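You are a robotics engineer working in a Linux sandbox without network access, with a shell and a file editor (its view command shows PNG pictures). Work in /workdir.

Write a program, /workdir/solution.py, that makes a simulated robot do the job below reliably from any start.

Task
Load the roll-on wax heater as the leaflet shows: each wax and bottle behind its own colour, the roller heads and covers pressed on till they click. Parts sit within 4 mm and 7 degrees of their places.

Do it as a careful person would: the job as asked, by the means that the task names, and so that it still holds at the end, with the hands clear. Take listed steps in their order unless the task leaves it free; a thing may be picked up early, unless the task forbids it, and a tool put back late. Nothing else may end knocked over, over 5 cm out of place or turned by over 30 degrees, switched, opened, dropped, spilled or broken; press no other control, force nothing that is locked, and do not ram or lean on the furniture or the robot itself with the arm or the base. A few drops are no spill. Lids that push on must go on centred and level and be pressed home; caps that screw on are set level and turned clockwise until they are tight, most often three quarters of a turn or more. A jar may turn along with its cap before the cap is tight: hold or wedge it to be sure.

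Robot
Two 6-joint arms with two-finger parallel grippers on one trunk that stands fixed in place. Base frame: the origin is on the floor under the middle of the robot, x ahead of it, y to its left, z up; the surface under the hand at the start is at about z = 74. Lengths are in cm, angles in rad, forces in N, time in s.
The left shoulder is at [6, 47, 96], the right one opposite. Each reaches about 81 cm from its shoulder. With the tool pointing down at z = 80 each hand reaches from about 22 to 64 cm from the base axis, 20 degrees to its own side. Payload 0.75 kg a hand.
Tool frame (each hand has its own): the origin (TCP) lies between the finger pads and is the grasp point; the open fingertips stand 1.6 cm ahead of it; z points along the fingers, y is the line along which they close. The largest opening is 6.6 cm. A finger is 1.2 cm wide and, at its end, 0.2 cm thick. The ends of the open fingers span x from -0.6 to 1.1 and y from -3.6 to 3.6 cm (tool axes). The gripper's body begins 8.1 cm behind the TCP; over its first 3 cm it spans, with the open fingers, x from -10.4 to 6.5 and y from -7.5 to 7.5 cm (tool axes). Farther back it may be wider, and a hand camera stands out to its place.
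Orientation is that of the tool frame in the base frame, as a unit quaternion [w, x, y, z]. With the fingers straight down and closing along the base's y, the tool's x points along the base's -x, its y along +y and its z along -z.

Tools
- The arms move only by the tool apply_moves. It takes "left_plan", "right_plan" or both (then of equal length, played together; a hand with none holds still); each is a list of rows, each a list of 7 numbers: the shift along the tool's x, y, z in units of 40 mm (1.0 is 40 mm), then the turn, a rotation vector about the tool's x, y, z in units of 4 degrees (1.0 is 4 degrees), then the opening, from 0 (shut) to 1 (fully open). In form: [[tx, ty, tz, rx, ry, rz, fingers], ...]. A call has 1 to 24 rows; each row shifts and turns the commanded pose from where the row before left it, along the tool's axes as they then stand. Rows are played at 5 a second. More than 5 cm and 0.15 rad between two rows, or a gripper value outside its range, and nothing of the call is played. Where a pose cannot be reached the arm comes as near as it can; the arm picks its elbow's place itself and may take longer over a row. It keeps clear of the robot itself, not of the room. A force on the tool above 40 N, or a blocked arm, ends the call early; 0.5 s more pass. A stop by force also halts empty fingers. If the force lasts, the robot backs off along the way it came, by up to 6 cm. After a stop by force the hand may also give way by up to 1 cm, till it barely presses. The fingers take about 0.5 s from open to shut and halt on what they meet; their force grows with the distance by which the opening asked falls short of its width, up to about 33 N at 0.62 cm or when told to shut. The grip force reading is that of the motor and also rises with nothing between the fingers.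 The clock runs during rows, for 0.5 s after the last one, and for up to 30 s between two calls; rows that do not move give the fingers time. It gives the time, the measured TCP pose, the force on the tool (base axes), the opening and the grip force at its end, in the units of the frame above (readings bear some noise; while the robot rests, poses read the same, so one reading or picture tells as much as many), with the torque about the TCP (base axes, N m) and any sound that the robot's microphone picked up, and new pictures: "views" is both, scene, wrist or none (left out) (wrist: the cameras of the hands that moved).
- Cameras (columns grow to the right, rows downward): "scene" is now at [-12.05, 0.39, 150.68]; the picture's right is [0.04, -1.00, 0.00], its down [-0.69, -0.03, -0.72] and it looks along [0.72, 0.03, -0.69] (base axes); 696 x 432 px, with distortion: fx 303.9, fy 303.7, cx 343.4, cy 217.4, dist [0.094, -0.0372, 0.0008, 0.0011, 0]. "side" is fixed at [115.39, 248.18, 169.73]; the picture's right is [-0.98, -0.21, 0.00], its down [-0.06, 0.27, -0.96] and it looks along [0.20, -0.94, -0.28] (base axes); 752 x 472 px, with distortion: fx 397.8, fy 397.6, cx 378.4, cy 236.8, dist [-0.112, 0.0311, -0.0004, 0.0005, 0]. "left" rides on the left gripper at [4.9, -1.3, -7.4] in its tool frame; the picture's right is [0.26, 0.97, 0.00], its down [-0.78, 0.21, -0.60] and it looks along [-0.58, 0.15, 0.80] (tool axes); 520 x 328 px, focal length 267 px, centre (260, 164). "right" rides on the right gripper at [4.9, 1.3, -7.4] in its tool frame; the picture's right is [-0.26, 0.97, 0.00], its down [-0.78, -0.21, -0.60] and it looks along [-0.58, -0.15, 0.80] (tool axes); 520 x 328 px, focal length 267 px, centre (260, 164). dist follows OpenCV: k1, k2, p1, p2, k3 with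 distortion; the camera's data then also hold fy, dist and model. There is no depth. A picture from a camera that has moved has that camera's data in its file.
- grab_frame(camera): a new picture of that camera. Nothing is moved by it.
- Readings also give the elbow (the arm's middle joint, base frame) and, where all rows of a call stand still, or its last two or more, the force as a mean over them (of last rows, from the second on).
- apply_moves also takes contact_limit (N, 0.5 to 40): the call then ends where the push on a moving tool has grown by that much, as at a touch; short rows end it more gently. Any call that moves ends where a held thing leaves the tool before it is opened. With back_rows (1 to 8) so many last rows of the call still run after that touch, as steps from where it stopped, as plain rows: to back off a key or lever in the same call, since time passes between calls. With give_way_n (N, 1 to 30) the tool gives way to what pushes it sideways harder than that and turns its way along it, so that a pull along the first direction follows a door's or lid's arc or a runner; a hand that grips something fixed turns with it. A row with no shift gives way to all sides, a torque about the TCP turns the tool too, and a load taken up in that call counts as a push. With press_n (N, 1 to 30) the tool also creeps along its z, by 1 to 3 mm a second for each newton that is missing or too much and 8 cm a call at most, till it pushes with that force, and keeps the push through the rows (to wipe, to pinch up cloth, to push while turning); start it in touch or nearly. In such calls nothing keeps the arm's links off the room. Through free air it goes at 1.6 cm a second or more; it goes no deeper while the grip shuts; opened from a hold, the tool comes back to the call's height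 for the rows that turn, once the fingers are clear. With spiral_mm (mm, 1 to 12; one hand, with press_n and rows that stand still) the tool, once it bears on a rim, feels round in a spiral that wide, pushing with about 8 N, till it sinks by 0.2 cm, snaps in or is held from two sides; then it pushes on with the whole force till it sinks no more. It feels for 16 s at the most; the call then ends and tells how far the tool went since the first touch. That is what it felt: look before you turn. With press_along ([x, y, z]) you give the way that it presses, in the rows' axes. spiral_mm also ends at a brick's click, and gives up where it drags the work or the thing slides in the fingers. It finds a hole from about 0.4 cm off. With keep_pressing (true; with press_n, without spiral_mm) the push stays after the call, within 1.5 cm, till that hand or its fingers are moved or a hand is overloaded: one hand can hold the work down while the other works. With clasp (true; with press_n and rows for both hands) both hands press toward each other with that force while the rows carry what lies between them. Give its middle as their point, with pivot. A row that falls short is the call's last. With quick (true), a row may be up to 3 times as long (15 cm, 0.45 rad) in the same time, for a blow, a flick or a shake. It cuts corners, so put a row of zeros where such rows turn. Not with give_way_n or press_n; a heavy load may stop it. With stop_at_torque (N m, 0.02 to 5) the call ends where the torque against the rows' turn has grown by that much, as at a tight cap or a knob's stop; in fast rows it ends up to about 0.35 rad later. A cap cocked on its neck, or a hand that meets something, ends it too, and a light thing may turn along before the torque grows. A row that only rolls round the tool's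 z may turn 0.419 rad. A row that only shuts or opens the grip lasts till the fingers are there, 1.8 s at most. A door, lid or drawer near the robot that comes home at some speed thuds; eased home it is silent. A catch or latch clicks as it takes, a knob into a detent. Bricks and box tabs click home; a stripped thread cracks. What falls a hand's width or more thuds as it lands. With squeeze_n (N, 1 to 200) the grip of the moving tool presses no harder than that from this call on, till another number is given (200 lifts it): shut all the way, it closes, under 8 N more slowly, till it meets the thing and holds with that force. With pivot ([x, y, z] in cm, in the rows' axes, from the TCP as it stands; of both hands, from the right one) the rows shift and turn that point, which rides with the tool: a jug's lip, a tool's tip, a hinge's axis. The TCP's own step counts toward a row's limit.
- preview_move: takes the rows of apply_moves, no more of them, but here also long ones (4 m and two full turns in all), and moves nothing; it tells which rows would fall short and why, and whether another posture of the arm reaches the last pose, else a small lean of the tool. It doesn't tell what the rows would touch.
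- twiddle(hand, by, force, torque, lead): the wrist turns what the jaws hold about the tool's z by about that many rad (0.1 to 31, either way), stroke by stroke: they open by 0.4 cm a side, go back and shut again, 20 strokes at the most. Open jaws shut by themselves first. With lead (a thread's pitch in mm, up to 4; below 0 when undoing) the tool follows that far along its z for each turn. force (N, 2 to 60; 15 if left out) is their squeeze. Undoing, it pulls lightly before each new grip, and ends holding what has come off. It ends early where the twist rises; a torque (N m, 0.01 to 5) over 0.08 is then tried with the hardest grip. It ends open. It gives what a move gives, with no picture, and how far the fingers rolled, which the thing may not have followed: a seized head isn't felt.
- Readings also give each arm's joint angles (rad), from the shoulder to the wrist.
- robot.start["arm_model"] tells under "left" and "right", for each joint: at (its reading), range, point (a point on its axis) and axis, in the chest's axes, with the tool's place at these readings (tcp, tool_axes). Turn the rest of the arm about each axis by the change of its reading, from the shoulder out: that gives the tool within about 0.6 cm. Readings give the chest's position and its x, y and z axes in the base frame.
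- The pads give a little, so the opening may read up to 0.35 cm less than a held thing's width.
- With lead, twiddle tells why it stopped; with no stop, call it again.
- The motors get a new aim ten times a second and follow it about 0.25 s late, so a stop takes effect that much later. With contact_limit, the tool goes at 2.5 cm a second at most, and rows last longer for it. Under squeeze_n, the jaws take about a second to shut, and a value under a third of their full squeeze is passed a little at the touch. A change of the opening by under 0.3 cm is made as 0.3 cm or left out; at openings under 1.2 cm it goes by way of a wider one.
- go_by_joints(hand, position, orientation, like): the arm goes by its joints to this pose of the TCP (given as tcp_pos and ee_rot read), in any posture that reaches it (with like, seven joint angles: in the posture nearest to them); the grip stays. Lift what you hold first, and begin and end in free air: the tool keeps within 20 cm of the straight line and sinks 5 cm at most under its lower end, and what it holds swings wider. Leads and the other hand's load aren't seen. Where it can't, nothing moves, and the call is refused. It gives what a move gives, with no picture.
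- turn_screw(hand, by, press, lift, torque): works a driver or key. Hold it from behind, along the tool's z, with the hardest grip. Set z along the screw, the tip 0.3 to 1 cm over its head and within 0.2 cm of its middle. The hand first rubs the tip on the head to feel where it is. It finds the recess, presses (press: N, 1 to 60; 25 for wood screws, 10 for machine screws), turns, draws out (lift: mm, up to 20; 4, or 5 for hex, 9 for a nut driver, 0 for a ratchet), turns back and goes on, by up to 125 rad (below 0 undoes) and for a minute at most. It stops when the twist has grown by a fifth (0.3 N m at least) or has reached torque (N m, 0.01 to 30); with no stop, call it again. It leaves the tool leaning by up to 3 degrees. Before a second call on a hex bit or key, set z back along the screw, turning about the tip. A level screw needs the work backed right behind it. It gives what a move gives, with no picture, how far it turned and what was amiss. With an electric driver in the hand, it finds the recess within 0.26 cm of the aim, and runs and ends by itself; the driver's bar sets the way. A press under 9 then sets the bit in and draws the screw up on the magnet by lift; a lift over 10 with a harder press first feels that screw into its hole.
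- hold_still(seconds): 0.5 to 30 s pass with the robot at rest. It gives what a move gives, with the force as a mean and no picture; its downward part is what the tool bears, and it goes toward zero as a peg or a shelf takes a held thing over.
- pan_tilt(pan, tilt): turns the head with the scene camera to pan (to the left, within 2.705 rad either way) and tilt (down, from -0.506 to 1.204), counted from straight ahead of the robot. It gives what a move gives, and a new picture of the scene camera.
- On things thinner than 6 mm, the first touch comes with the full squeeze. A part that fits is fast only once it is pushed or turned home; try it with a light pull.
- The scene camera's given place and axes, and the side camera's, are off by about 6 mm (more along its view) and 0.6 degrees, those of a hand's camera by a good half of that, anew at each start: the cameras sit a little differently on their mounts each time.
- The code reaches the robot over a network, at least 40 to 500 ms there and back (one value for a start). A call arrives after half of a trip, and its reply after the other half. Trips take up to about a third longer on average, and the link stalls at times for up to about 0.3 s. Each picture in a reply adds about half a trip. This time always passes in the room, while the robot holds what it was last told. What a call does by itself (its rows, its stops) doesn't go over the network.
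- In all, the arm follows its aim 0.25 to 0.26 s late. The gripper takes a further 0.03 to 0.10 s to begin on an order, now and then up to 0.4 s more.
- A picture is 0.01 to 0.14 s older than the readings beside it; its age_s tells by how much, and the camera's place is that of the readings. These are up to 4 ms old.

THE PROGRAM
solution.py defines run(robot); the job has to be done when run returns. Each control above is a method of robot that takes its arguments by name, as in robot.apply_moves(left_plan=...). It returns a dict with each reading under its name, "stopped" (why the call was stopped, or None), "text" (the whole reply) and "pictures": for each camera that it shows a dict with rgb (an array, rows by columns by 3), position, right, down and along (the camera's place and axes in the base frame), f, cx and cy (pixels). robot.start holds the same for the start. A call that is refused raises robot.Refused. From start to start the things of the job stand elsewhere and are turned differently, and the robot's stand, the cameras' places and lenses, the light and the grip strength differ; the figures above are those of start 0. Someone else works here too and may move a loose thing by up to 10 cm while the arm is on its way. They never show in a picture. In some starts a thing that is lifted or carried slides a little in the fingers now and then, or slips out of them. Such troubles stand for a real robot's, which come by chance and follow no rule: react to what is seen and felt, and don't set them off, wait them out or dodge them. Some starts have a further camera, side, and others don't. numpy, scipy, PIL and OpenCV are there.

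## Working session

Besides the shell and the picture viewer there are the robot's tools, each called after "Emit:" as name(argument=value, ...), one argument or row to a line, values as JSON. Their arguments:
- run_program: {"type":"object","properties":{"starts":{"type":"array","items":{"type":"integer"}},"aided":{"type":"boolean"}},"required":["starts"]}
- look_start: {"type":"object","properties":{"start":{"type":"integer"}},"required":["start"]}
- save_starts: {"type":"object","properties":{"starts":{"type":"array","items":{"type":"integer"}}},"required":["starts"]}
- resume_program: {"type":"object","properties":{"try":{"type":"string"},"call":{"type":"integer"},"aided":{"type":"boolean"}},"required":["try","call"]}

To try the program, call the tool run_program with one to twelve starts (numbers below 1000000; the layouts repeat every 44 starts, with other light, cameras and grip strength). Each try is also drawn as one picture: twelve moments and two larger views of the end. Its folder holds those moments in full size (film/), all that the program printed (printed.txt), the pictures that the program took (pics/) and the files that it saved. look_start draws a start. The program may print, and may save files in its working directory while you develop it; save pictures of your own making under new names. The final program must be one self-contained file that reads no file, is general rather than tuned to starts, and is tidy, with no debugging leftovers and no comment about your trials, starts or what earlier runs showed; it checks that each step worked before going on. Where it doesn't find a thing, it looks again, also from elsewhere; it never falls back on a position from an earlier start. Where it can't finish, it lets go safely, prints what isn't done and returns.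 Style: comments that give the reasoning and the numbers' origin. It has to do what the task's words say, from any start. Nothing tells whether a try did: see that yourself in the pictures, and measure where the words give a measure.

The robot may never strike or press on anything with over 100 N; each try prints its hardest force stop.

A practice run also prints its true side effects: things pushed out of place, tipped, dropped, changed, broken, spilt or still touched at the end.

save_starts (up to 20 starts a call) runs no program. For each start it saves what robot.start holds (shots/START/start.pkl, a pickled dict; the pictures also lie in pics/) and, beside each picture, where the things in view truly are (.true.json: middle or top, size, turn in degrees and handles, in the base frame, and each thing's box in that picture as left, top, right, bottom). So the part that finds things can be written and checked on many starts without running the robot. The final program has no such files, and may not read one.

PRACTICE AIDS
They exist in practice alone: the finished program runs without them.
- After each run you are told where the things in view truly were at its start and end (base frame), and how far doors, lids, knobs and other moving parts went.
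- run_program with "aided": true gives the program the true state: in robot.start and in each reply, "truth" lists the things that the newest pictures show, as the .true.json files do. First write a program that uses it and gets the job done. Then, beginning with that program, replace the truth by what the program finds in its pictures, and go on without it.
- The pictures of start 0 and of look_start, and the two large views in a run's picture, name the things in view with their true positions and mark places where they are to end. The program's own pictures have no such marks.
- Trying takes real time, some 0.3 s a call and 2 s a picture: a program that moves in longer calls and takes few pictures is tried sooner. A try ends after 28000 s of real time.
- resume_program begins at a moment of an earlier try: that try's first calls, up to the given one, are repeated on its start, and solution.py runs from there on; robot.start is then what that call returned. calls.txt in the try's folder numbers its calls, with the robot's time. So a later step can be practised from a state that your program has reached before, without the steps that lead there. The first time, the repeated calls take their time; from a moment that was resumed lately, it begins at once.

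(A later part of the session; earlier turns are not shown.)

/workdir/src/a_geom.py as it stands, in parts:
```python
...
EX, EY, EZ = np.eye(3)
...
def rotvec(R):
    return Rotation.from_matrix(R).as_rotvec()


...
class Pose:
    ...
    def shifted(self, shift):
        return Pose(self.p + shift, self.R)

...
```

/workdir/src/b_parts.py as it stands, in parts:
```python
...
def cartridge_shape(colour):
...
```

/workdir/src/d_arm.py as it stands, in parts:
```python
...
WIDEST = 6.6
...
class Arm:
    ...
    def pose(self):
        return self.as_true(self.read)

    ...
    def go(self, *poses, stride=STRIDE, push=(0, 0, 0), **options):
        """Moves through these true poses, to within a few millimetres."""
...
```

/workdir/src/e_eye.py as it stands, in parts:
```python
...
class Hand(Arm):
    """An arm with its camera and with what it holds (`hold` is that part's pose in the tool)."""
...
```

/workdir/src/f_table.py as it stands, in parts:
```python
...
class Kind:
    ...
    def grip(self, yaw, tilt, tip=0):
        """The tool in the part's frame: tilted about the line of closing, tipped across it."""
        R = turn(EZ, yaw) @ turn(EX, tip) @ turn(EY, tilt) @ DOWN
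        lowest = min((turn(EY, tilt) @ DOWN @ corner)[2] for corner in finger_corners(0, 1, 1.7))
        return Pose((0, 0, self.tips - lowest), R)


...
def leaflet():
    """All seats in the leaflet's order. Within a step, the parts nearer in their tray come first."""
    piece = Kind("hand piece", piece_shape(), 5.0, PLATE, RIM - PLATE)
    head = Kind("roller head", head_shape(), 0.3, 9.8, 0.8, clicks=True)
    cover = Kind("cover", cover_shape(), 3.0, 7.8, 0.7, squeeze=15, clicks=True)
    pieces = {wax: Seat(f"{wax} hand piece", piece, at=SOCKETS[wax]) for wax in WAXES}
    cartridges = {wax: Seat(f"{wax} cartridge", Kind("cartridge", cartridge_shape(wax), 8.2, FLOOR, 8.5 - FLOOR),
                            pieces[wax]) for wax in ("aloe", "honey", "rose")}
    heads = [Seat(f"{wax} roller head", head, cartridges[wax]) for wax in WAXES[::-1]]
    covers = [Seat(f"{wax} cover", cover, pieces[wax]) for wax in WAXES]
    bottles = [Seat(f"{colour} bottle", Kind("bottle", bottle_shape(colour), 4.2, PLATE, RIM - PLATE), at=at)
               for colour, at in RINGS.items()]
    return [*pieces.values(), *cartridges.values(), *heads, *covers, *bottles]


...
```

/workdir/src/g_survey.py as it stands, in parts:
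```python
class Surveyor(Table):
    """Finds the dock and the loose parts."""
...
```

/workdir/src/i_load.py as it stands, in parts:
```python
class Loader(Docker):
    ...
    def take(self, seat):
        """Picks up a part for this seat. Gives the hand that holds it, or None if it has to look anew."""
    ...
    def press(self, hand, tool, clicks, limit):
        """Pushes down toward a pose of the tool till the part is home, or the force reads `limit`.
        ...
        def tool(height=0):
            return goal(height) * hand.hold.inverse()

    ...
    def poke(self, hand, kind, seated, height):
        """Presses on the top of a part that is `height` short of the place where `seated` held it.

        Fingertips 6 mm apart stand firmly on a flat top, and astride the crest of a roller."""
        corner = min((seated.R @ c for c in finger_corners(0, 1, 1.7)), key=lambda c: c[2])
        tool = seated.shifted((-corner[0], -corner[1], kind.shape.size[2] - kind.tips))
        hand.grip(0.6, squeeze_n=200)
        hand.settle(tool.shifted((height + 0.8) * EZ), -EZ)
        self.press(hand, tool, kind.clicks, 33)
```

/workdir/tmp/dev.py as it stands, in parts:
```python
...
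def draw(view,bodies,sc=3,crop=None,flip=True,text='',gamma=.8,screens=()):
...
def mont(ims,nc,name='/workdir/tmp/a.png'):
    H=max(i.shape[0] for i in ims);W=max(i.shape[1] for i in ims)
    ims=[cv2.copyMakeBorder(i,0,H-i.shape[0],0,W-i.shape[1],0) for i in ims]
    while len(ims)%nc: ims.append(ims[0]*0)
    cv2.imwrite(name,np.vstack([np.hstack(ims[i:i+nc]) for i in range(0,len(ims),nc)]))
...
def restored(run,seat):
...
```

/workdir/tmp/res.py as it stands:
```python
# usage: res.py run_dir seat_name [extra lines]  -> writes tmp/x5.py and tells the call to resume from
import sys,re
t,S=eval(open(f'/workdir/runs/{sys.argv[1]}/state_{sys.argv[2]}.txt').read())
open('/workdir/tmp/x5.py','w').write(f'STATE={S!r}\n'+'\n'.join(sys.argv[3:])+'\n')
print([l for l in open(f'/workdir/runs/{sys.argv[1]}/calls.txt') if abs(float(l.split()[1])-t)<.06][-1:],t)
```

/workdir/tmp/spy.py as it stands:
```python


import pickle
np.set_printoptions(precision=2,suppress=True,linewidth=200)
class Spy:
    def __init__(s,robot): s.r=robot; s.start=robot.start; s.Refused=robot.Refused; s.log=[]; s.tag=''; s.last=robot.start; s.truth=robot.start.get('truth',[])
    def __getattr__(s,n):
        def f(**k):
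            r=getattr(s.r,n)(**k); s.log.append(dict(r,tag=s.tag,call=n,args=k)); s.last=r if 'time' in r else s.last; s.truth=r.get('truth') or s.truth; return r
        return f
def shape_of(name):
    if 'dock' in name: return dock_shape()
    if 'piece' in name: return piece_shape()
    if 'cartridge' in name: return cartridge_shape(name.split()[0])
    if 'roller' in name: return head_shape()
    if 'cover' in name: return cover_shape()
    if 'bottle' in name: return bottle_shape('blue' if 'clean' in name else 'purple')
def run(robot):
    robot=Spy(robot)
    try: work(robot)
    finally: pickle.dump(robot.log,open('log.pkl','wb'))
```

```bash
cd /workdir && cut -c1-170 runs/014_start0/debug.txt | grep -v confirm | awk '!/ miss / || /heard/ || $(NF-2)+0>14' | sed 's/| chg.*//'
```

```text
#0 SEAT aloe cartridge t 320.7 cpu 0
  plan [51.29 -43.68 74.38] ('right', 0, 0, 0)
   #11 v2 mid [8.07 1.00 17.24] foot [8.12 1.16 11.94] yaw -0.4 lean 1.8 sup 0.81/177 true mid [8.00 1.20 17.20] yaw 0 tilt 1 
   #15 v1 mid [7.92 0.76 15.68] foot [7.90 0.75 10.38] yaw -0.2 lean 0.3 sup 0.82/91 true mid [7.80 0.90 15.70] yaw 0 tilt 1 
      #23 r miss r[0.16 -0.23 -0.37] p[0.12 -0.11 -0.03] F [-0.20 -0.50 16.30] w 2.32 
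      #24 r miss r[0.16 -0.23 -0.37] p[0.12 -0.11 -0.03] F [0.10 0.40 21.60] w 2.32 
   #30 v2 mid [7.96 0.82 7.16] foot [7.95 0.82 1.86] yaw 0.2 lean 0.1 sup 0.79/61 true mid [7.90 0.90 7.20] yaw 0 tilt 1 
#30 SEAT honey cartridge t 389.4 cpu 6
  plan [58.38 -43.87 74.38] ('right', 0, 18, 0)
   #41 v2 mid [-8.26 0.99 16.92] foot [-8.24 0.93 11.62] yaw -1.1 lean 0.8 sup 0.84/201 true mid [-8.30 1.20 16.90] yaw -1 tilt 1 
   #45 v1 mid [-7.81 0.75 15.36] foot [-7.73 0.76 10.06] yaw -0.2 lean 0.8 sup 0.83/95 true mid [-7.90 0.90 15.40] yaw 0 tilt 1 
      #55 r miss r[0.25 -0.04 -0.11] p[0.09 0.02 -0.04] F [-0.10 2.80 14.30] w 2.32 
      #56 r miss r[-0.01 0.02 -0.02] p[0.07 -0.10 -0.07] F [-1.00 -0.20 17.40] w 2.32 
   #62 v2 mid [-7.99 0.80 7.13] foot [-7.95 0.80 1.83] yaw 0.1 lean 0.4 sup 0.82/69 true mid [-8.00 0.90 7.20] yaw 0 tilt 0 
#62 SEAT rose cartridge t 459.8 cpu 12
  plan [65.34 -44.11 74.34] ('right', 0, 0, -6)
   #75 v2 mid [-0.34 0.96 18.75] foot [-0.32 1.23 13.46] yaw 0.0 lean 3.0 sup 0.80/181 true mid [-0.40 1.20 18.70] yaw 0 tilt 2 
   #79 v1 mid [0.05 0.80 15.48] foot [0.05 0.80 10.18] yaw -0.1 lean 0.0 sup 0.77/86 true mid [0.00 1.00 15.50] yaw 0 tilt 0 
      #81 r miss r[1.11 -0.32 -0.27] p[0.26 0.11 1.38] F [0.70 -1.70 20.60] w 2.32 
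      #82 r miss r[1.11 -0.32 -0.27] p[0.26 0.11 0.96] F [-0.30 0.30 17.10] w 2.32 
      #83 r miss r[0.54 -0.25 -0.09] p[0.24 0.15 0.58] F [-0.50 1.40 20.20] w 2.32 
      #84 r miss r[0.22 -0.09 0.08] p[0.19 0.12 0.10] F [1.10 3.40 19.90] w 2.32 
      #85 r miss r[0.14 -0.18 -0.08] p[0.19 0.09 0.31] F [1.70 2.60 18.90] w 2.32 
      #86 r miss r[0.29 -0.17 -0.25] p[0.18 0.07 0.45] F [0.40 0.90 20.80] w 2.32 
      #87 r miss r[0.46 -0.17 -0.17] p[0.17 0.06 0.45] F [0.40 0.90 23.20] w 2.32 
      #88 r miss r[-0.11 0.06 -0.07] p[0.13 -0.03 0.04] F [0.50 0.50 21.00] w 2.32 
      #89 r miss r[0.06 -0.10 -0.00] p[0.11 -0.03 0.39] F [0.20 0.40 22.70] w 2.32 
      #90 r miss r[0.06 -0.10 -0.00] p[0.11 -0.01 0.16] F [1.30 0.60 21.50] w 2.32 
      #91 r miss r[0.06 -0.10 -0.00] p[0.09 -0.00 0.36] F [0.60 0.50 21.40] w 2.32 
      #92 r miss r[0.06 -0.10 -0.00] p[0.07 -0.04 0.34] F [-1.30 -3.50 29.80] w 2.32 
      #93 r miss r[0.06 -0.10 -0.00] p[0.07 -0.04 0.33] F [0.40 0.00 33.60] w 2.32 
   #99 v2 mid [0.03 0.76 7.59] foot [0.05 0.75 2.29] yaw -0.2 lean 0.3 sup 0.77/63 true mid [0.00 0.80 7.60] yaw 0 tilt 1 
   #110 v2 mid [0.02 0.74 7.19] foot [0.04 0.73 1.89] yaw -0.1 lean 0.3 sup 0.77/63 true mid [0.00 0.80 7.20] yaw 0 tilt 1 
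#110 SEAT aloe roller head t 559.6 cpu 19
  plan [44.60 -32.79 74.39] ('right', 0, 0, 0)
  #113 TROUBLE the right arm stopped: stopped in row 6 (right hand): the force on the tool passed its limit at 47 N (the readings are from after the stop); the commanded 
Traceback (most recent call last):
  File "solution.py", line 1711, in work
    W.put(W.take(seat),seat)
          ~~~~~~^^^^^^
  File "solution.py", line 1410, in take
    hand.go(tool.shifted(0.7 * back), tool, stride=1.0)
    ~~~~~~~^^^^^^^^^^^^^^^^^^^^^^^^^^^^^^^^^^^^^^^^^^^^
  File "solution.py", line 925, in go
    return self.play(commands[1:], still=1, **options)
           ~~~~~~~~~^^^^^^^^^^^^^^^^^^^^^^^^^^^^^^^^^^
  File "solution.py", line 1643, in <lambda>
    old=getattr(cls,name); setattr(cls,name,lambda *a,**k:f(old,*a,**k)); return f
                                                          ~^^^^^^^^^^^^
  File "solution.py", line 1671, in _
    try: r=old(h,*a,**k)
           ~~~^^^^^^^^^^
  File "solution.py", line 899, in play
    raise Trouble(f"the {self.name} arm stopped: {reply['stopped'] or 'out of reach'}")
<run_path>.Trouble: the right arm stopped: stopped in row 6 (right hand): the force on the tool passed its limit at 47 N (the readings are from after the stop); the comma
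```

```bash
cd /workdir && grep confirm runs/014_start0/debug.txt | cut -c1-150; cat > tmp/t22.py <<'E'
exec(open('/workdir/tmp/dev.py').read())
W,log=restored('014_start0','aloe_roller_head')
i0=110
class Replay:
    def __init__(s): s.i=i0; s.Refused=Exception
    def __getattr__(s,n):
        def f(**k):
            r=log[s.i]; s.i+=1; assert r['call']==n,(r['call'],n); return r
        return f
R=Replay()
for h in W.hands: h.robot=R
W.robot=R
ims=[]
oldv=Hand.view
def v(h,r=None):
    h.lastview=oldv(h,r); return h.lastview
Hand.view=v
old=Surveyor.confirm
def c(W,hand,reply,part):
    r=old(W,hand,reply,part); print(r,part.pose.p,part.pose.yaw,'tool',hand.pose.p,hand.error[0],np.degrees(rotvec(hand.error[1])),[ (t['name'][:6],t['centre']) for t in reply['truth']]); ims.append(draw(hand.lastview,W.loose,2,screens=W.loaded)); return r
Surveyor.confirm=c
try: W.take(W.seats[6])
except Trouble as e: print(e)
print(log[112]['text'])
mont(ims,2)
E
python3 tmp/t22.py
```

```text
  #2 confirm True r[-0.02 0.03 -0.72] p[0.21 0.01 0.03] err [0.35 0.25 -0.11] [2.08 0.81 1.68]
  #3 confirm True r[0.01 0.07 -0.04] p[-0.04 0.00 0.00] err [0.36 0.25 -0.16] [1.86 0.80 1.56]
  #31 confirm True r[-0.01 0.12 0.14] p[0.03 -0.09 0.00] err [0.36 0.26 -0.09] [2.36 0.96 1.73]
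  #32 confirm True r[-0.01 0.08 0.12] p[0.00 0.00 -0.02] err [0.36 0.27 -0.11] [2.42 0.78 1.48]
  #64 confirm True r[-0.00 -0.00 0.23] p[0.09 -0.06 0.00] err [0.35 0.27 -0.18] [2.15 0.73 1.51]
  #65 confirm True r[0.00 -0.00 -0.10] p[-0.01 -0.02 0.00] err [0.35 0.27 -0.19] [2.12 0.79 1.49]
  #111 confirm True r[-0.00 0.00 -0.96] p[0.51 -0.11 -0.01] err [0.34 0.26 -0.31] [2.79 0.78 1.48]
  #112 confirm True r[-0.00 -0.01 -0.19] p[-0.13 0.04 0.01] err [0.35 0.25 -0.22] [2.17 0.52 1.44]
True [ 45.11 -32.9   74.39] 83.267112639412 tool [ 44.72 -32.88  88.7 ] [ 0.34  0.26 -0.31] [2.79 0.78 1.48] [('wax he', [27.4, -0.8, 75.7]), ('wax ha', [28.3, 7.3, 79.6]), ('honey ', [28.3, 7.2, 81.2]), ('wax ha', [28.2, -0.8, 79.6]), ('rose w', [28.2, -0.8, 81.2]), ('wax ha', [28.3, -8.7, 79.6]), ('aloe w', [28.3, -8.7, 81.2]), ('wax cl', [41.5, 31.2, 79.2]), ('wax oi', [44.2, -43.9, 79.2]), ('roller', [44.6, -32.9, 75.8]), ('heater', [42.2, 20.2, 77.4]), ('roller', [51.5, -33.2, 75.8]), ('heater', [49.1, 20.7, 77.4]), ('roller', [58.4, -33.5, 75.8]), ('heater', [56.0, 21.1, 77.4]), ('wax tr', [54.7, -38.5, 74.6])]
True [ 44.98 -32.86  74.4 ] 83.0738992603385 tool [ 45.03 -32.81  79.82] [ 0.35  0.25 -0.22] [2.17 0.52 1.44] [('wax he', [27.4, -0.8, 75.7]), ('wax ha', [28.3, 7.3, 79.6]), ('honey ', [28.3, 7.2, 81.2]), ('wax ha', [28.2, -0.8, 79.6]), ('rose w', [28.2, -0.8, 81.2]), ('wax ha', [28.3, -8.7, 79.6]), ('aloe w', [28.3, -8.7, 81.2]), ('wax cl', [41.5, 31.2, 79.2]), ('wax oi', [44.2, -43.9, 79.2]), ('roller', [44.6, -32.9, 75.8]), ('heater', [42.2, 20.2, 77.4]), ('roller', [51.5, -33.2, 75.8]), ('heater', [49.1, 20.7, 77.4]), ('roller', [58.4, -33.5, 75.8]), ('heater', [56.0, 21.1, 77.4]), ('wax tr', [54.7, -38.5, 74.6])]
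the right arm stopped: stopped in row 6 (right hand): the force on the tool passed its limit at 47 N (the readings are from after the stop); the commanded pose is now the measured one
time: 570.6
left_tcp_pos: [16.03, 9.85, 95.01]
left_ee_rot: [0.234, 0.458, 0.846, -0.142]
left_force: [-0.7, 1.7, 0.1]
left_ft_torque: [-0.12, -0.05, -0.06]
left_opening: 6.59
left_gripper_force: 0.1
left_joint angles: [1.405, -0.124, 0.0, 2.197, -0.354, 0.572, 0.663]
left_elbow: [6.4, 44.79, 126.51]
right_tcp_pos: [44.89, -33.2, 78.8]
right_ee_rot: [-0.002, -0.672, 0.741, 0.016]
right_force: [-3.1, -0.5, 3.0]
right_ft_torque: [-0.07, -0.02, 0.04]
right_opening: 0.87
right_gripper_force: 0.9
right_joint angles: [0.328, 0.506, 0.0, 1.82, 0.035, 0.831, -1.169]
right_elbow: [24.69, -40.6, 119.31]
right joints allow a turn about the tool's z of: [4.189, -1.745]
chest position: [-0.03, 0.01, 95.99]
chest axes: [[1.0, 0.0001, 0.0003], [-0.0001, 1.0, -0.0001], [-0.0003, 0.0001, 1.0]]
head pan, tilt: [0.0, 0.902]
stops so far: 1, the hardest at 47 N
stopped in row 6 (right hand): the force on the tool passed its limit at 47 N (the readings are from after the stop); the commanded pose is now the measured one
```

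```bash
cd /workdir && python3 - <<'E'
p='src/i_load.py'; s=open(p).read()
s=s.replace('''        self.press(hand, tool, kind.clicks, 33)
''','''        self.press(hand, tool, kind.clicks, 33)
        hand.go(tool.shifted((height + 1.5) * EZ))
        hand.fingers = 1
''')
s=s.replace("hand.go(tool.shifted(0.7 * back), tool, stride=1.0)","hand.go(tool.shifted(0.7 * back), tool, stride=1.0, contact_limit=14)")
open(p,'w').write(s)
p='src/f_table.py'; s=open(p).read()
s=s.replace("cartridge_shape(wax), 8.2,","cartridge_shape(wax), 8.4,")
open(p,'w').write(s)
E
python3 tmp/res.py 014_start0 aloe_roller_head 'NSEATS=14' 'import time'; cat >> tmp/x5.py <<'E'
_restore=restore
def restore(robot,S):
    W=_restore(robot,S); W.hands[1].grip(WIDEST); return W
E
./build.sh tmp/spy.py tmp/dbg.py tmp/x5.py
```

```text
['220 559.6 s apply_moves\n'] 559.6
```

Emit:
resume_program(
  try="014_start0",
  call=220,
  aided=true,
)

```text
start 0: the program ran to its end; ended at 1251 s after 273 calls; force stops 0; side effects: none; picture: runs/015_start0/film.png
truly, at the start (base frame, cm): wax heater dock middle [50.2, -6.1, 75.7], turned 23.0 degrees; wax hand piece middle [48.4, 31.3, 78.7], turned -90.0 degrees; honey wax cartridge middle [58.0, -44.2, 79.7], turned -87.0 degrees; wax hand piece middle [55.3, 31.8, 78.7], turned -87.0 degrees; rose wax cartridge middle [64.9, -44.4, 79.7], turned -91.0 degrees; wax hand piece middle [62.2, 32.2, 78.7], turned -84.0 degrees; aloe wax cartridge middle [51.1, -43.9, 79.7], turned -95.0 degrees; wax cleanser bottle middle [41.5, 31.2, 79.2], turned -96.0 degrees; wax oil bottle middle [44.2, -43.9, 79.2], turned -82.0 degrees; roller head middle [44.6, -32.9, 75.8], turned -97.0 degrees; heater cover middle [42.2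, 20.2, 77.4], turned -82.0 degrees; roller head middle [51.5, -33.2, 75.8], turned -91.0 degrees; heater cover middle [49.1, 20.7, 77.4], turned -87.0 degrees; roller head middle [58.4, -33.5, 75.8], turned -85.0 degrees; heater cover middle [56.0, 21.1, 77.4], turned -92.0 degrees; heater tray middle [52.1, 26.4, 74.6], turned -86.0 degrees
truly, at the end (base frame, cm): wax heater dock middle [27.4, -0.8, 75.7], turned -90.0 degrees; wax hand piece middle [28.3, 7.3, 79.6], turned -90.0 degrees; honey wax cartridge middle [28.4, 7.3, 81.2], turned 90.0 degrees; wax hand piece middle [28.3, -0.8, 79.6], turned 90.0 degrees; rose wax cartridge middle [28.3, -0.8, 81.2], turned -90.0 degrees; wax hand piece middle [28.2, -8.9, 79.6], turned -90.0 degrees; aloe wax cartridge middle [28.3, -8.8, 81.2], turned -90.0 degrees; wax cleanser bottle middle [28.3, 13.9, 80.2], turned 32.0 degrees; wax oil bottle middle [28.3, -15.5, 80.2], turned -175.0 degrees; roller head middle [28.3, -8.8, 87.2], turned -89.0 degrees; heater cover middle [28.3, 7.3, 86.2], turned -90.0 degrees; roller head middle [28.4, -0.8, 87.1], turned -91.0 degrees; heater cover middle [28.3, -0.8, 86.2], turned -90.0 degrees; roller head middle [28.3, 7.3, 87.2], turned 90.0 degrees; heater cover middle [28.2, -8.9, 86.2], turned -90.0 degrees; wax tray middle [54.7, -38.5, 74.6], turned -92.0 degrees
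```

```bash
cd /workdir && cut -c1-170 runs/015_start0/debug.txt | grep -v confirm | awk '!/ miss / || /heard/ || $(NF-2)+0>9' | sed 's/| chg.*//'
```

```text
#1 SEAT aloe roller head t 561.4 cpu 0
  plan [44.60 -32.79 74.39] ('right', 0, 0, 0)
   #11 v2 mid [7.79 1.27 16.72] foot [7.75 1.28 15.32] yaw -0.5 lean 1.6 sup 0.83/36 true mid [7.70 1.50 16.80] yaw 0 tilt 1 
   #15 v1 mid [8.05 0.79 14.42] foot [8.05 0.79 13.02] yaw 0.2 lean 0.0 sup 0.84/20 true mid [8.00 1.00 14.50] yaw 1 tilt 1 
      #17 r miss r[0.16 -0.35 -0.14] p[0.04 0.00 0.37] F [-1.60 -3.20 16.50] w 2.32 
      #18 r miss r[-0.16 -0.20 -0.13] p[-0.00 -0.04 -0.01] F [-0.60 0.70 15.60] w 2.32 {'heard': 'snap'}
   #24 v2 mid [7.89 0.82 13.11] foot [7.91 0.83 11.71] yaw 0.5 lean 0.8 sup 0.83/62 true mid [7.90 1.00 13.20] yaw 1 tilt 1 
#24 SEAT rose roller head t 611.0 cpu 5
  plan [51.98 -33.09 74.46] ('right', 0, 0, 0)
   #34 v2 mid [-0.14 1.26 16.27] foot [-0.12 1.28 14.87] yaw 0.1 lean 1.1 sup 0.84/42 true mid [-0.20 1.30 16.30] yaw 0 tilt 2 
   #38 v1 mid [0.13 0.72 14.44] foot [0.12 0.73 13.04] yaw 0.1 lean 0.3 sup 0.84/22 true mid [0.10 0.80 14.50] yaw 0 tilt 1 
      #40 r miss r[0.36 -0.22 -0.03] p[0.04 0.10 0.35] F [0.40 -0.50 13.20] w 2.32 
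      #41 r miss r[0.20 -0.06 -0.03] p[0.03 0.07 -0.09] F [1.70 1.00 15.40] w 2.32 {'heard': 'snap'}
   #47 v2 mid [-0.08 0.75 13.08] foot [-0.08 0.75 11.68] yaw -0.2 lean 0.2 sup 0.84/57 true mid [-0.10 0.90 13.20] yaw 0 tilt 1 
#47 SEAT honey roller head t 665.5 cpu 11
  plan [58.85 -33.27 74.49] ('right', 0, 10, 0)
   #58 v2 mid [-8.13 1.36 16.24] foot [-8.18 1.32 14.84] yaw -0.1 lean 2.5 sup 0.78/52 true mid [-8.20 1.40 16.20] yaw 0 tilt 1 
   #62 v1 mid [-8.04 0.71 14.57] foot [-8.04 0.71 13.17] yaw 0.1 lean 0.1 sup 0.74/27 true mid [-8.20 0.80 14.70] yaw 0 tilt 2 
      #64 r miss r[0.37 0.02 -0.12] p[0.04 0.06 0.36] F [-2.00 -2.20 13.30] w 2.32 
      #65 r miss r[0.29 -0.06 -0.13] p[-0.01 0.01 0.22] F [-2.20 -5.30 16.60] w 2.32 
      #66 r miss r[0.20 0.02 -0.12] p[-0.02 -0.01 0.07] F [-2.20 -3.70 19.60] w 2.32 
      #67 r miss r[-0.04 0.09 -0.12] p[-0.04 -0.02 0.06] F [-3.00 -4.70 23.80] w 2.32 
      #68 r miss r[0.05 0.20 -0.44] p[-0.07 -0.03 -0.10] F [-0.20 -0.70 29.40] w 2.32 {'heard': 'snap'}
   #74 v2 mid [-8.10 0.79 13.10] foot [-8.07 0.79 11.70] yaw 0.1 lean 1.2 sup 0.84/64 true mid [-8.20 0.90 13.20] yaw 0 tilt 2 
#74 SEAT honey cover t 731.0 cpu 17
  plan [42.06 19.93 74.39] ('left', 180, 0, 6)
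   #85 v2 mid [-8.75 1.58 19.19] foot [-8.74 1.57 16.27] yaw 1.1 lean 0.3 sup 0.69/98 true mid [-8.90 1.80 19.20] yaw 1 tilt 0 
   #89 v1 mid [-7.95 0.97 13.57] foot [-7.96 0.96 10.64] yaw 0.3 lean 0.5 sup 0.73/44 true mid [-8.20 1.20 13.70] yaw 0 tilt 1 
      #91 l miss r[-0.22 -0.08 -0.31] p[-0.13 -0.06 0.02] F [-0.10 -0.80 9.90] w 3.74 
      #92 l miss r[-0.22 -0.25 -0.39] p[-0.17 -0.14 -0.11] F [0.40 -0.50 14.70] w 3.74 {'heard': 'snap'}
   #98 v2 mid [-8.00 0.77 12.09] foot [-8.02 0.76 9.16] yaw 0.4 lean 0.4 sup 0.74/125 true mid [-8.10 0.90 12.20] yaw 0 tilt 0 
#98 SEAT rose cover t 801.1 cpu 26
  plan [48.97 20.12 74.27] ('left', 180, 0, 17)
   #108 v2 mid [-0.45 1.35 19.42] foot [-0.46 1.39 16.50] yaw 0.8 lean 0.9 sup 0.62/98 true mid [-0.80 1.80 19.40] yaw 2 tilt 2 
   #112 v1 mid [0.05 0.53 13.31] foot [0.07 0.53 10.38] yaw 0.4 lean 0.4 sup 0.71/45 true mid [-0.30 1.00 13.60] yaw 1 tilt 1 
      #113 l miss r[-0.22 -0.24 -0.12] p[0.05 -0.10 0.50] F [1.20 0.40 11.10] w 3.72 
      #114 l miss r[-0.30 -0.00 -0.13] p[0.11 -0.05 0.41] F [1.40 0.80 16.70] w 3.74 
      #115 l miss r[-0.30 -0.00 -0.13] p[0.10 -0.04 0.39] F [2.20 -2.80 20.10] w 3.74 
      #116 l miss r[-0.23 0.08 0.04] p[0.09 -0.04 0.17] F [1.70 -3.20 20.60] w 3.74 
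      #117 l miss r[1.07 0.89 0.15] p[-0.00 0.28 -1.28] F [2.40 -3.00 17.70] w 3.77 
      #118 l miss r[0.75 0.57 0.15] p[0.08 0.23 -0.10] F [0.50 0.50 11.70] w 3.75 
   #121 v2 mid [-0.01 0.71 9.10] foot [0.07 0.61 6.17] yaw 1.7 lean 2.5 sup 0.58/76 true mid [-0.40 1.20 12.80] yaw 1 tilt 0 
   #126 v2 mid [-0.02 0.75 9.14] foot [0.02 0.66 6.22] yaw 0.9 lean 2.0 sup 0.61/87 true mid [-0.40 1.30 12.80] yaw 1 tilt 3 
   #139 v2 mid [0.03 0.74 12.10] foot [0.03 0.62 9.18] yaw 0.5 lean 2.3 sup 0.70/115 true mid [0.00 0.90 12.30] yaw 0 tilt 0 
      #143 l miss r[0.09 0.08 0.21] p[0.03 0.04 -0.00] F [-3.40 4.90 23.00] w 0.62 {'heard': 'snap'}
   #149 v2 mid [0.03 0.74 12.00] foot [0.02 0.62 9.08] yaw 0.4 lean 2.4 sup 0.70/112 true mid [0.00 0.90 12.20] yaw 0 tilt 0 
#149 SEAT aloe cover t 923.6 cpu 42
  plan [55.76 20.68 74.34] ('left', 180, -18, 0)
   #160 v2 mid [7.35 1.66 20.07] foot [7.39 1.58 17.15] yaw -1.1 lean 1.8 sup 0.60/103 true mid [6.90 1.90 20.10] yaw 4 tilt 3 
   #164 v1 mid [7.82 0.75 13.29] foot [7.85 0.72 10.36] yaw 0.1 lean 0.8 sup 0.45/61 true mid [7.60 0.90 13.50] yaw 5 tilt 4 
      #166 l miss r[-0.73 0.02 0.21] p[0.17 -0.21 0.55] F [-0.20 0.40 12.90] w 3.77 
      #167 l miss r[-0.67 -0.01 0.55] p[0.27 -0.17 0.42] F [0.60 -0.90 16.40] w 3.79 
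      #168 l miss r[-0.35 0.17 0.62] p[0.25 -0.11 -0.09] F [1.20 -4.30 19.40] w 3.82 
      #169 l miss r[0.81 0.67 0.53] p[0.14 0.18 -1.10] F [4.40 -7.70 18.00] w 3.82 
      #170 l miss r[0.65 0.46 0.31] p[0.22 0.18 -0.18] F [0.60 -1.30 9.50] w 3.78 
   #173 v2 mid [7.83 0.98 12.73] foot [7.84 0.99 9.81] yaw 4.3 lean 0.3 sup 0.70/100 true mid [7.90 1.10 12.90] yaw 4 tilt 1 
   #178 v2 mid [7.70 1.00 13.14] foot [7.71 1.02 10.22] yaw 0.3 lean 0.3 sup 0.73/98 true mid [7.70 1.10 13.20] yaw 0 tilt 1 
      #180 l miss r[-0.61 0.03 0.42] p[0.35 -0.12 0.49] F [0.20 -0.10 13.70] w 3.78 
      #181 l miss r[-0.63 -0.09 0.69] p[0.38 -0.14 0.44] F [1.40 -3.80 18.20] w 3.81 
      #182 l miss r[-0.54 0.16 0.74] p[0.33 -0.06 -0.00] F [2.80 -5.60 19.10] w 3.82 
      #183 l miss r[0.17 0.46 1.14] p[0.24 0.12 -0.47] F [0.00 -1.10 22.90] w 3.82 
      #184 l miss r[0.16 0.48 1.30] p[0.29 0.13 -0.50] F [1.50 -4.00 32.80] w 3.81 
   #188 v2 mid [8.05 1.13 12.66] foot [8.03 1.01 9.74] yaw 1.0 lean 2.3 sup 0.68/96 true mid [8.10 1.20 12.80] yaw 1 tilt 1 
   #193 v2 mid [7.86 0.91 13.15] foot [7.90 0.98 10.23] yaw 1.1 lean 1.5 sup 0.71/96 true mid [7.90 0.90 13.20] yaw 1 tilt 2 
      #196 l miss r[0.06 0.16 -0.06] p[-0.05 0.03 -0.22] F [-1.20 1.00 15.00] w 3.77 
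      #197 l miss r[-0.04 0.09 0.03] p[-0.07 0.04 -0.25] F [2.00 -4.70 20.20] w 3.77 
      #198 l miss r[0.05 0.36 0.16] p[-0.13 0.09 -0.27] F [-0.70 1.20 23.60] w 3.77 
      #199 l miss r[0.04 0.53 0.21] p[-0.14 0.10 -0.30] F [0.60 0.40 33.30] w 3.77 
   #203 v2 mid [7.94 0.59 12.17] foot [7.99 0.71 9.25] yaw 1.4 lean 2.4 sup 0.70/92 true mid [8.00 0.70 12.30] yaw 1 tilt 3 
   #208 v2 mid [7.96 0.65 12.22] foot [7.97 0.64 9.30] yaw 0.6 lean 0.2 sup 0.73/127 true mid [8.00 0.80 12.30] yaw 0 tilt 0 
      #213 l miss r[-1.22 -0.48 0.53] p[0.49 -0.08 1.47] F [0.40 2.00 22.60] w 0.53 {'heard': 'snap'}
   #219 v2 mid [7.99 0.70 12.09] foot [8.00 0.66 9.17] yaw 0.4 lean 0.7 sup 0.70/119 true mid [8.00 0.80 12.20] yaw 0 tilt 0 
#219 SEAT blue bottle t 1087.3 cpu 62
  plan [41.33 31.08 74.41] ('left', 330, 10, 0)
   #230 v2 mid [-15.45 1.46 21.55] foot [-15.56 1.54 16.82] yaw 29.6 lean 1.6 sup 0.72/50 true mid [-15.40 1.70 21.20] yaw -58 tilt 1 
   #234 v1 mid [-14.70 0.69 8.67] foot [-14.66 0.69 3.94] yaw 29.6 lean 0.5 sup 0.66/15 true mid [-14.80 0.90 8.10] yaw -58 tilt 0 
      #236 l miss r[-0.36 -0.04 0.24] p[-0.02 -0.15 0.61] F [-2.80 4.10 17.20] w 2.94 
      #237 l miss r[-0.54 -0.19 0.33] p[-0.02 -0.15 0.60] F [-4.80 6.00 23.30] w 2.94 
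      #238 l miss r[-0.61 -0.12 0.24] p[-0.03 -0.15 0.58] F [-3.50 4.00 26.20] w 2.94 
      #239 l miss r[-0.52 -0.36 0.27] p[-0.04 -0.17 0.56] F [-2.80 3.00 30.00] w 2.94 
   #245 v2 mid [-14.68 0.75 6.10] foot [-14.74 0.77 1.37] yaw 30.1 lean 0.7 sup 0.75/59 true mid [-14.70 0.90 6.20] yaw -58 tilt 0 
#245 SEAT purple bottle t 1160.3 cpu 71
  plan [44.27 -43.83 74.34] ('right', 0, 10, 0)
   #257 v2 mid [15.37 0.98 20.04] foot [15.47 0.80 15.32] yaw 0.0 lean 2.4 sup 0.74/59 true mid [15.40 1.10 20.10] yaw -85 tilt 1 
   #261 v1 mid [14.63 0.74 8.55] foot [14.65 0.77 3.83] yaw -0.3 lean 0.4 sup 0.84/28 true mid [14.70 0.80 8.40] yaw -85 tilt 1 
      #264 r miss r[0.17 0.09 -0.13] p[0.16 0.03 0.22] F [-1.00 -1.20 14.80] w 2.95 
   #270 v2 mid [14.66 0.81 6.14] foot [14.68 0.83 1.42] yaw -0.1 lean 0.4 sup 0.81/59 true mid [14.70 0.90 6.20] yaw -85 tilt 0 
```

```bash
cd /workdir && python3 - <<'E'
import cv2,numpy as np
R='runs/015_start0/'
cv2.imwrite('tmp/a.png',np.vstack([cv2.imread(R+'m%04d.jpg'%k) for k in (108,121,160)]))
E
```

```text
(no output)
```

View /workdir/tmp/a.png

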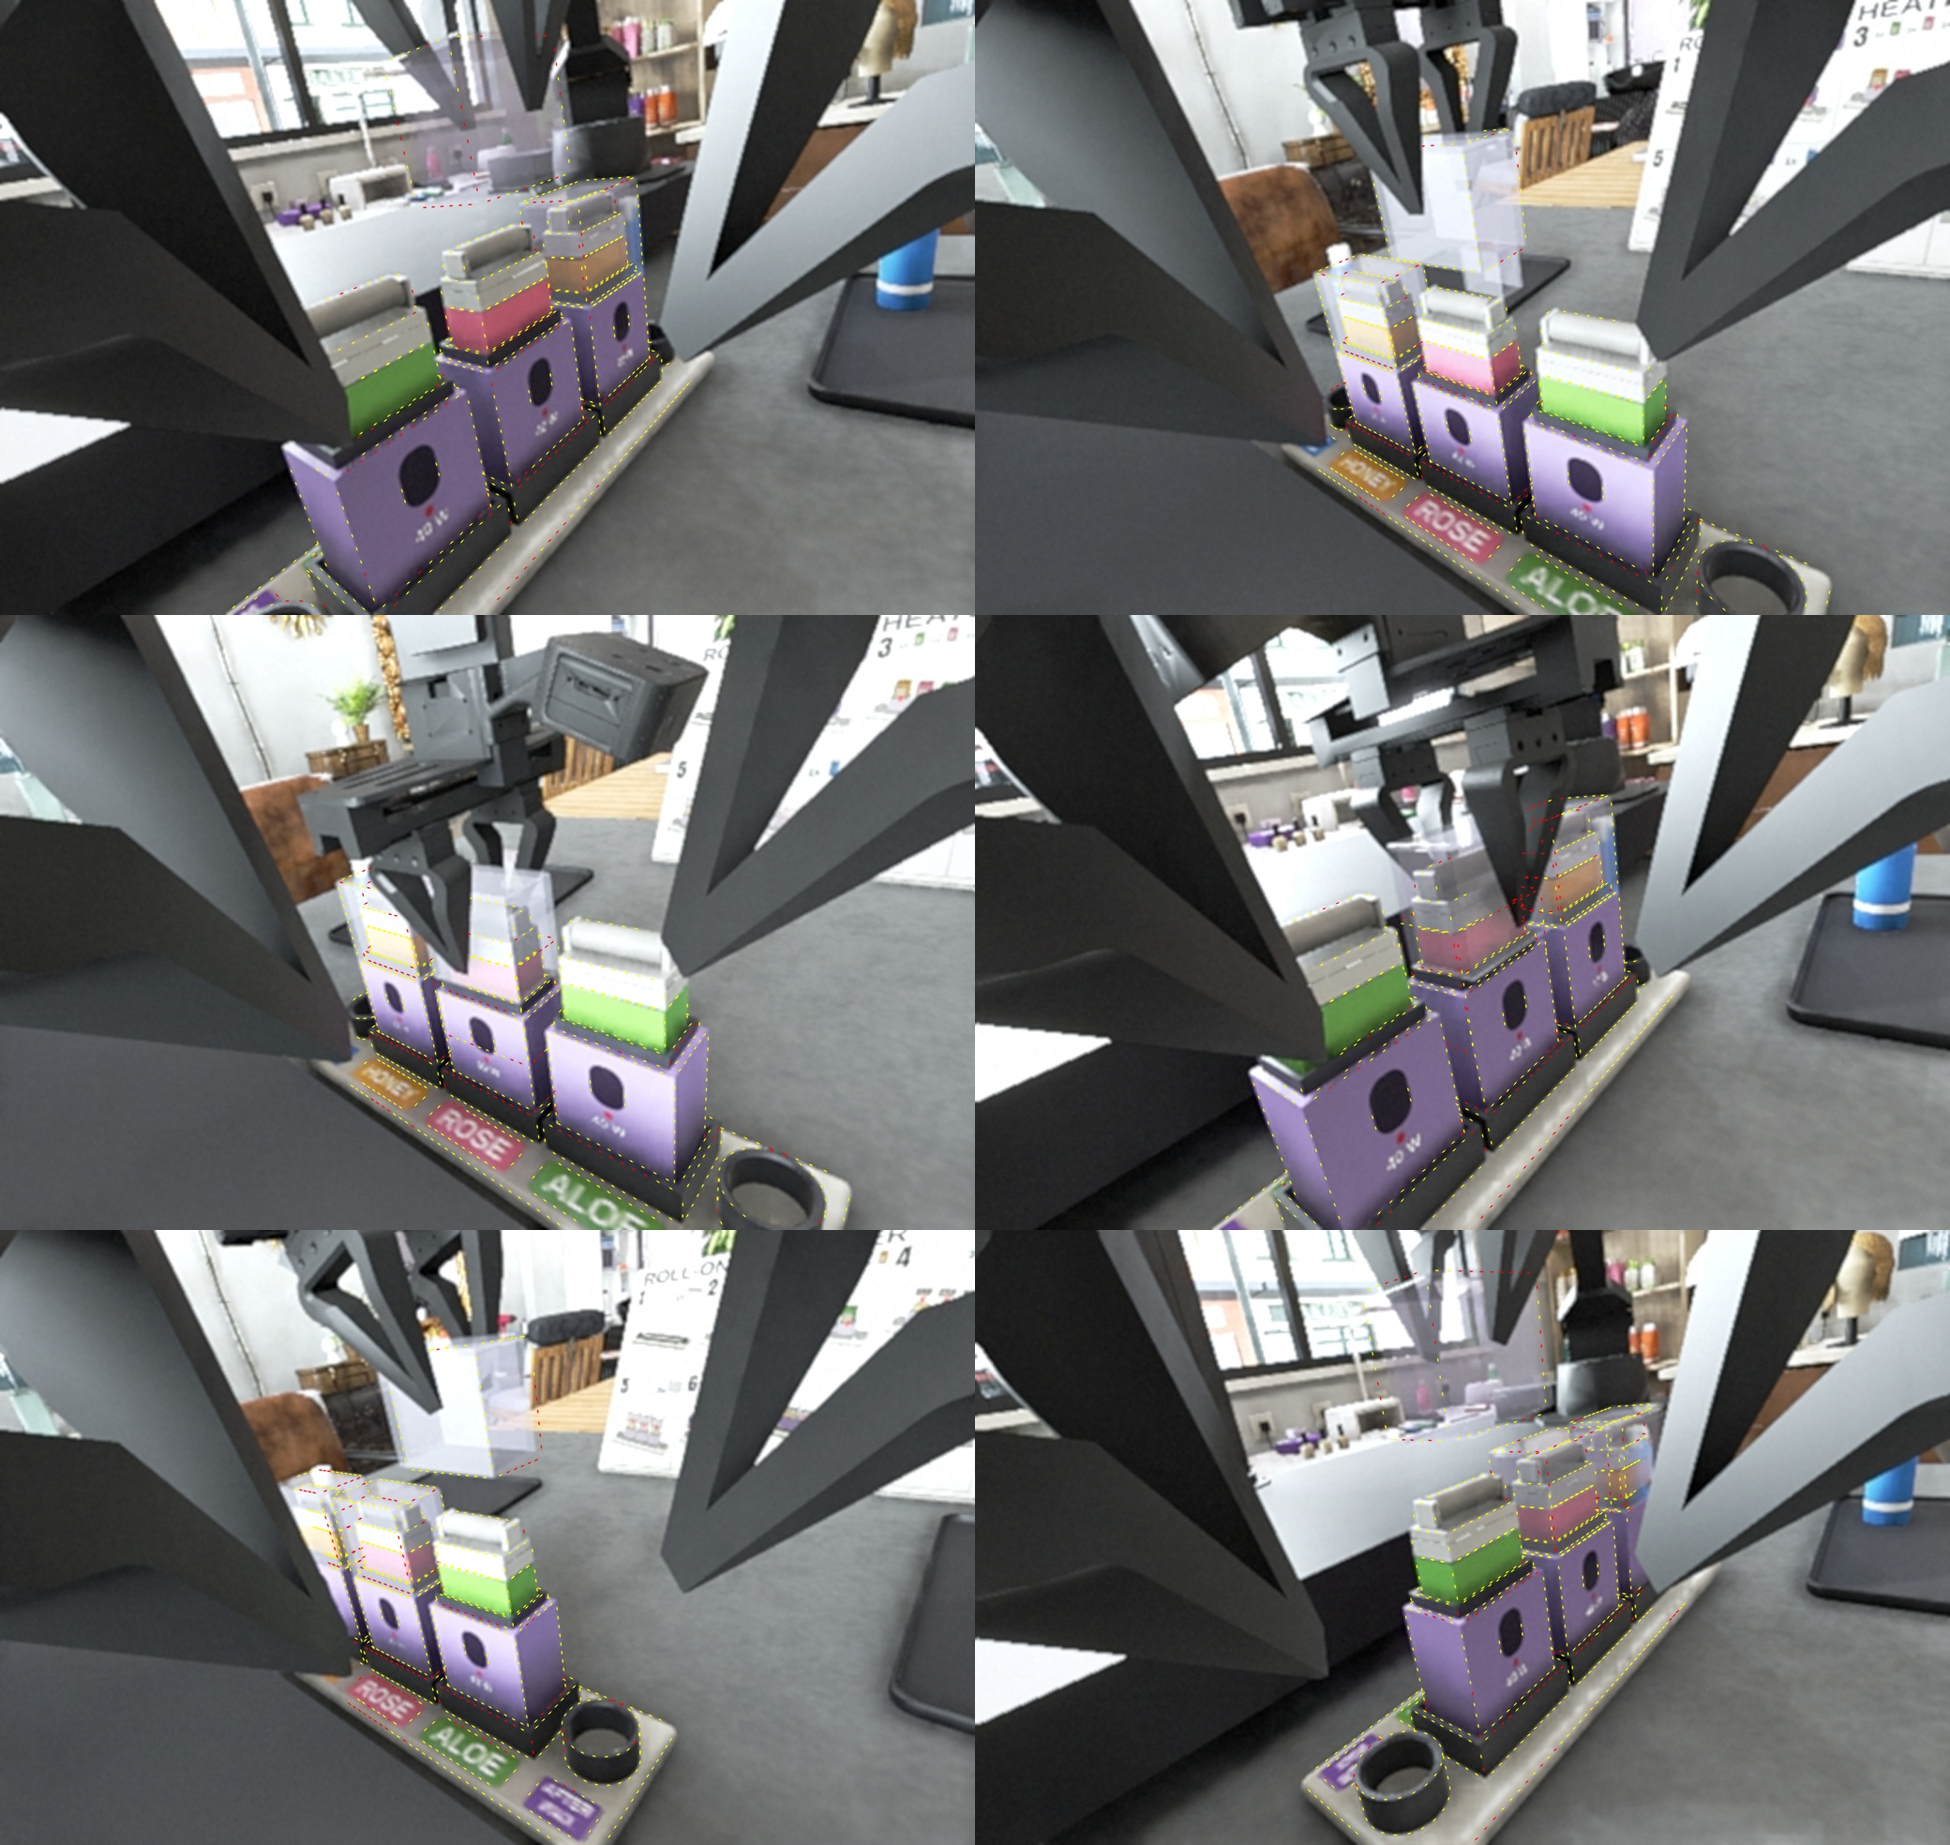

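```bash
cd /workdir && python3 - <<'E'
import cv2,numpy as np
R='runs/015_start0/'
a=cv2.imread(R+'m0230.jpg'); b=cv2.imread(R+'m0234.jpg'); c=cv2.imread(R+'m0257.jpg'); d=cv2.imread(R+'m0261.jpg')
cr=lambda im,x:im[:,x+300:x+760]
cv2.imwrite('tmp/a.png',np.hstack([cr(a,0),cr(a,1040),cr(b,0),cr(d,0)]))
E
```

```text
(no output)
```

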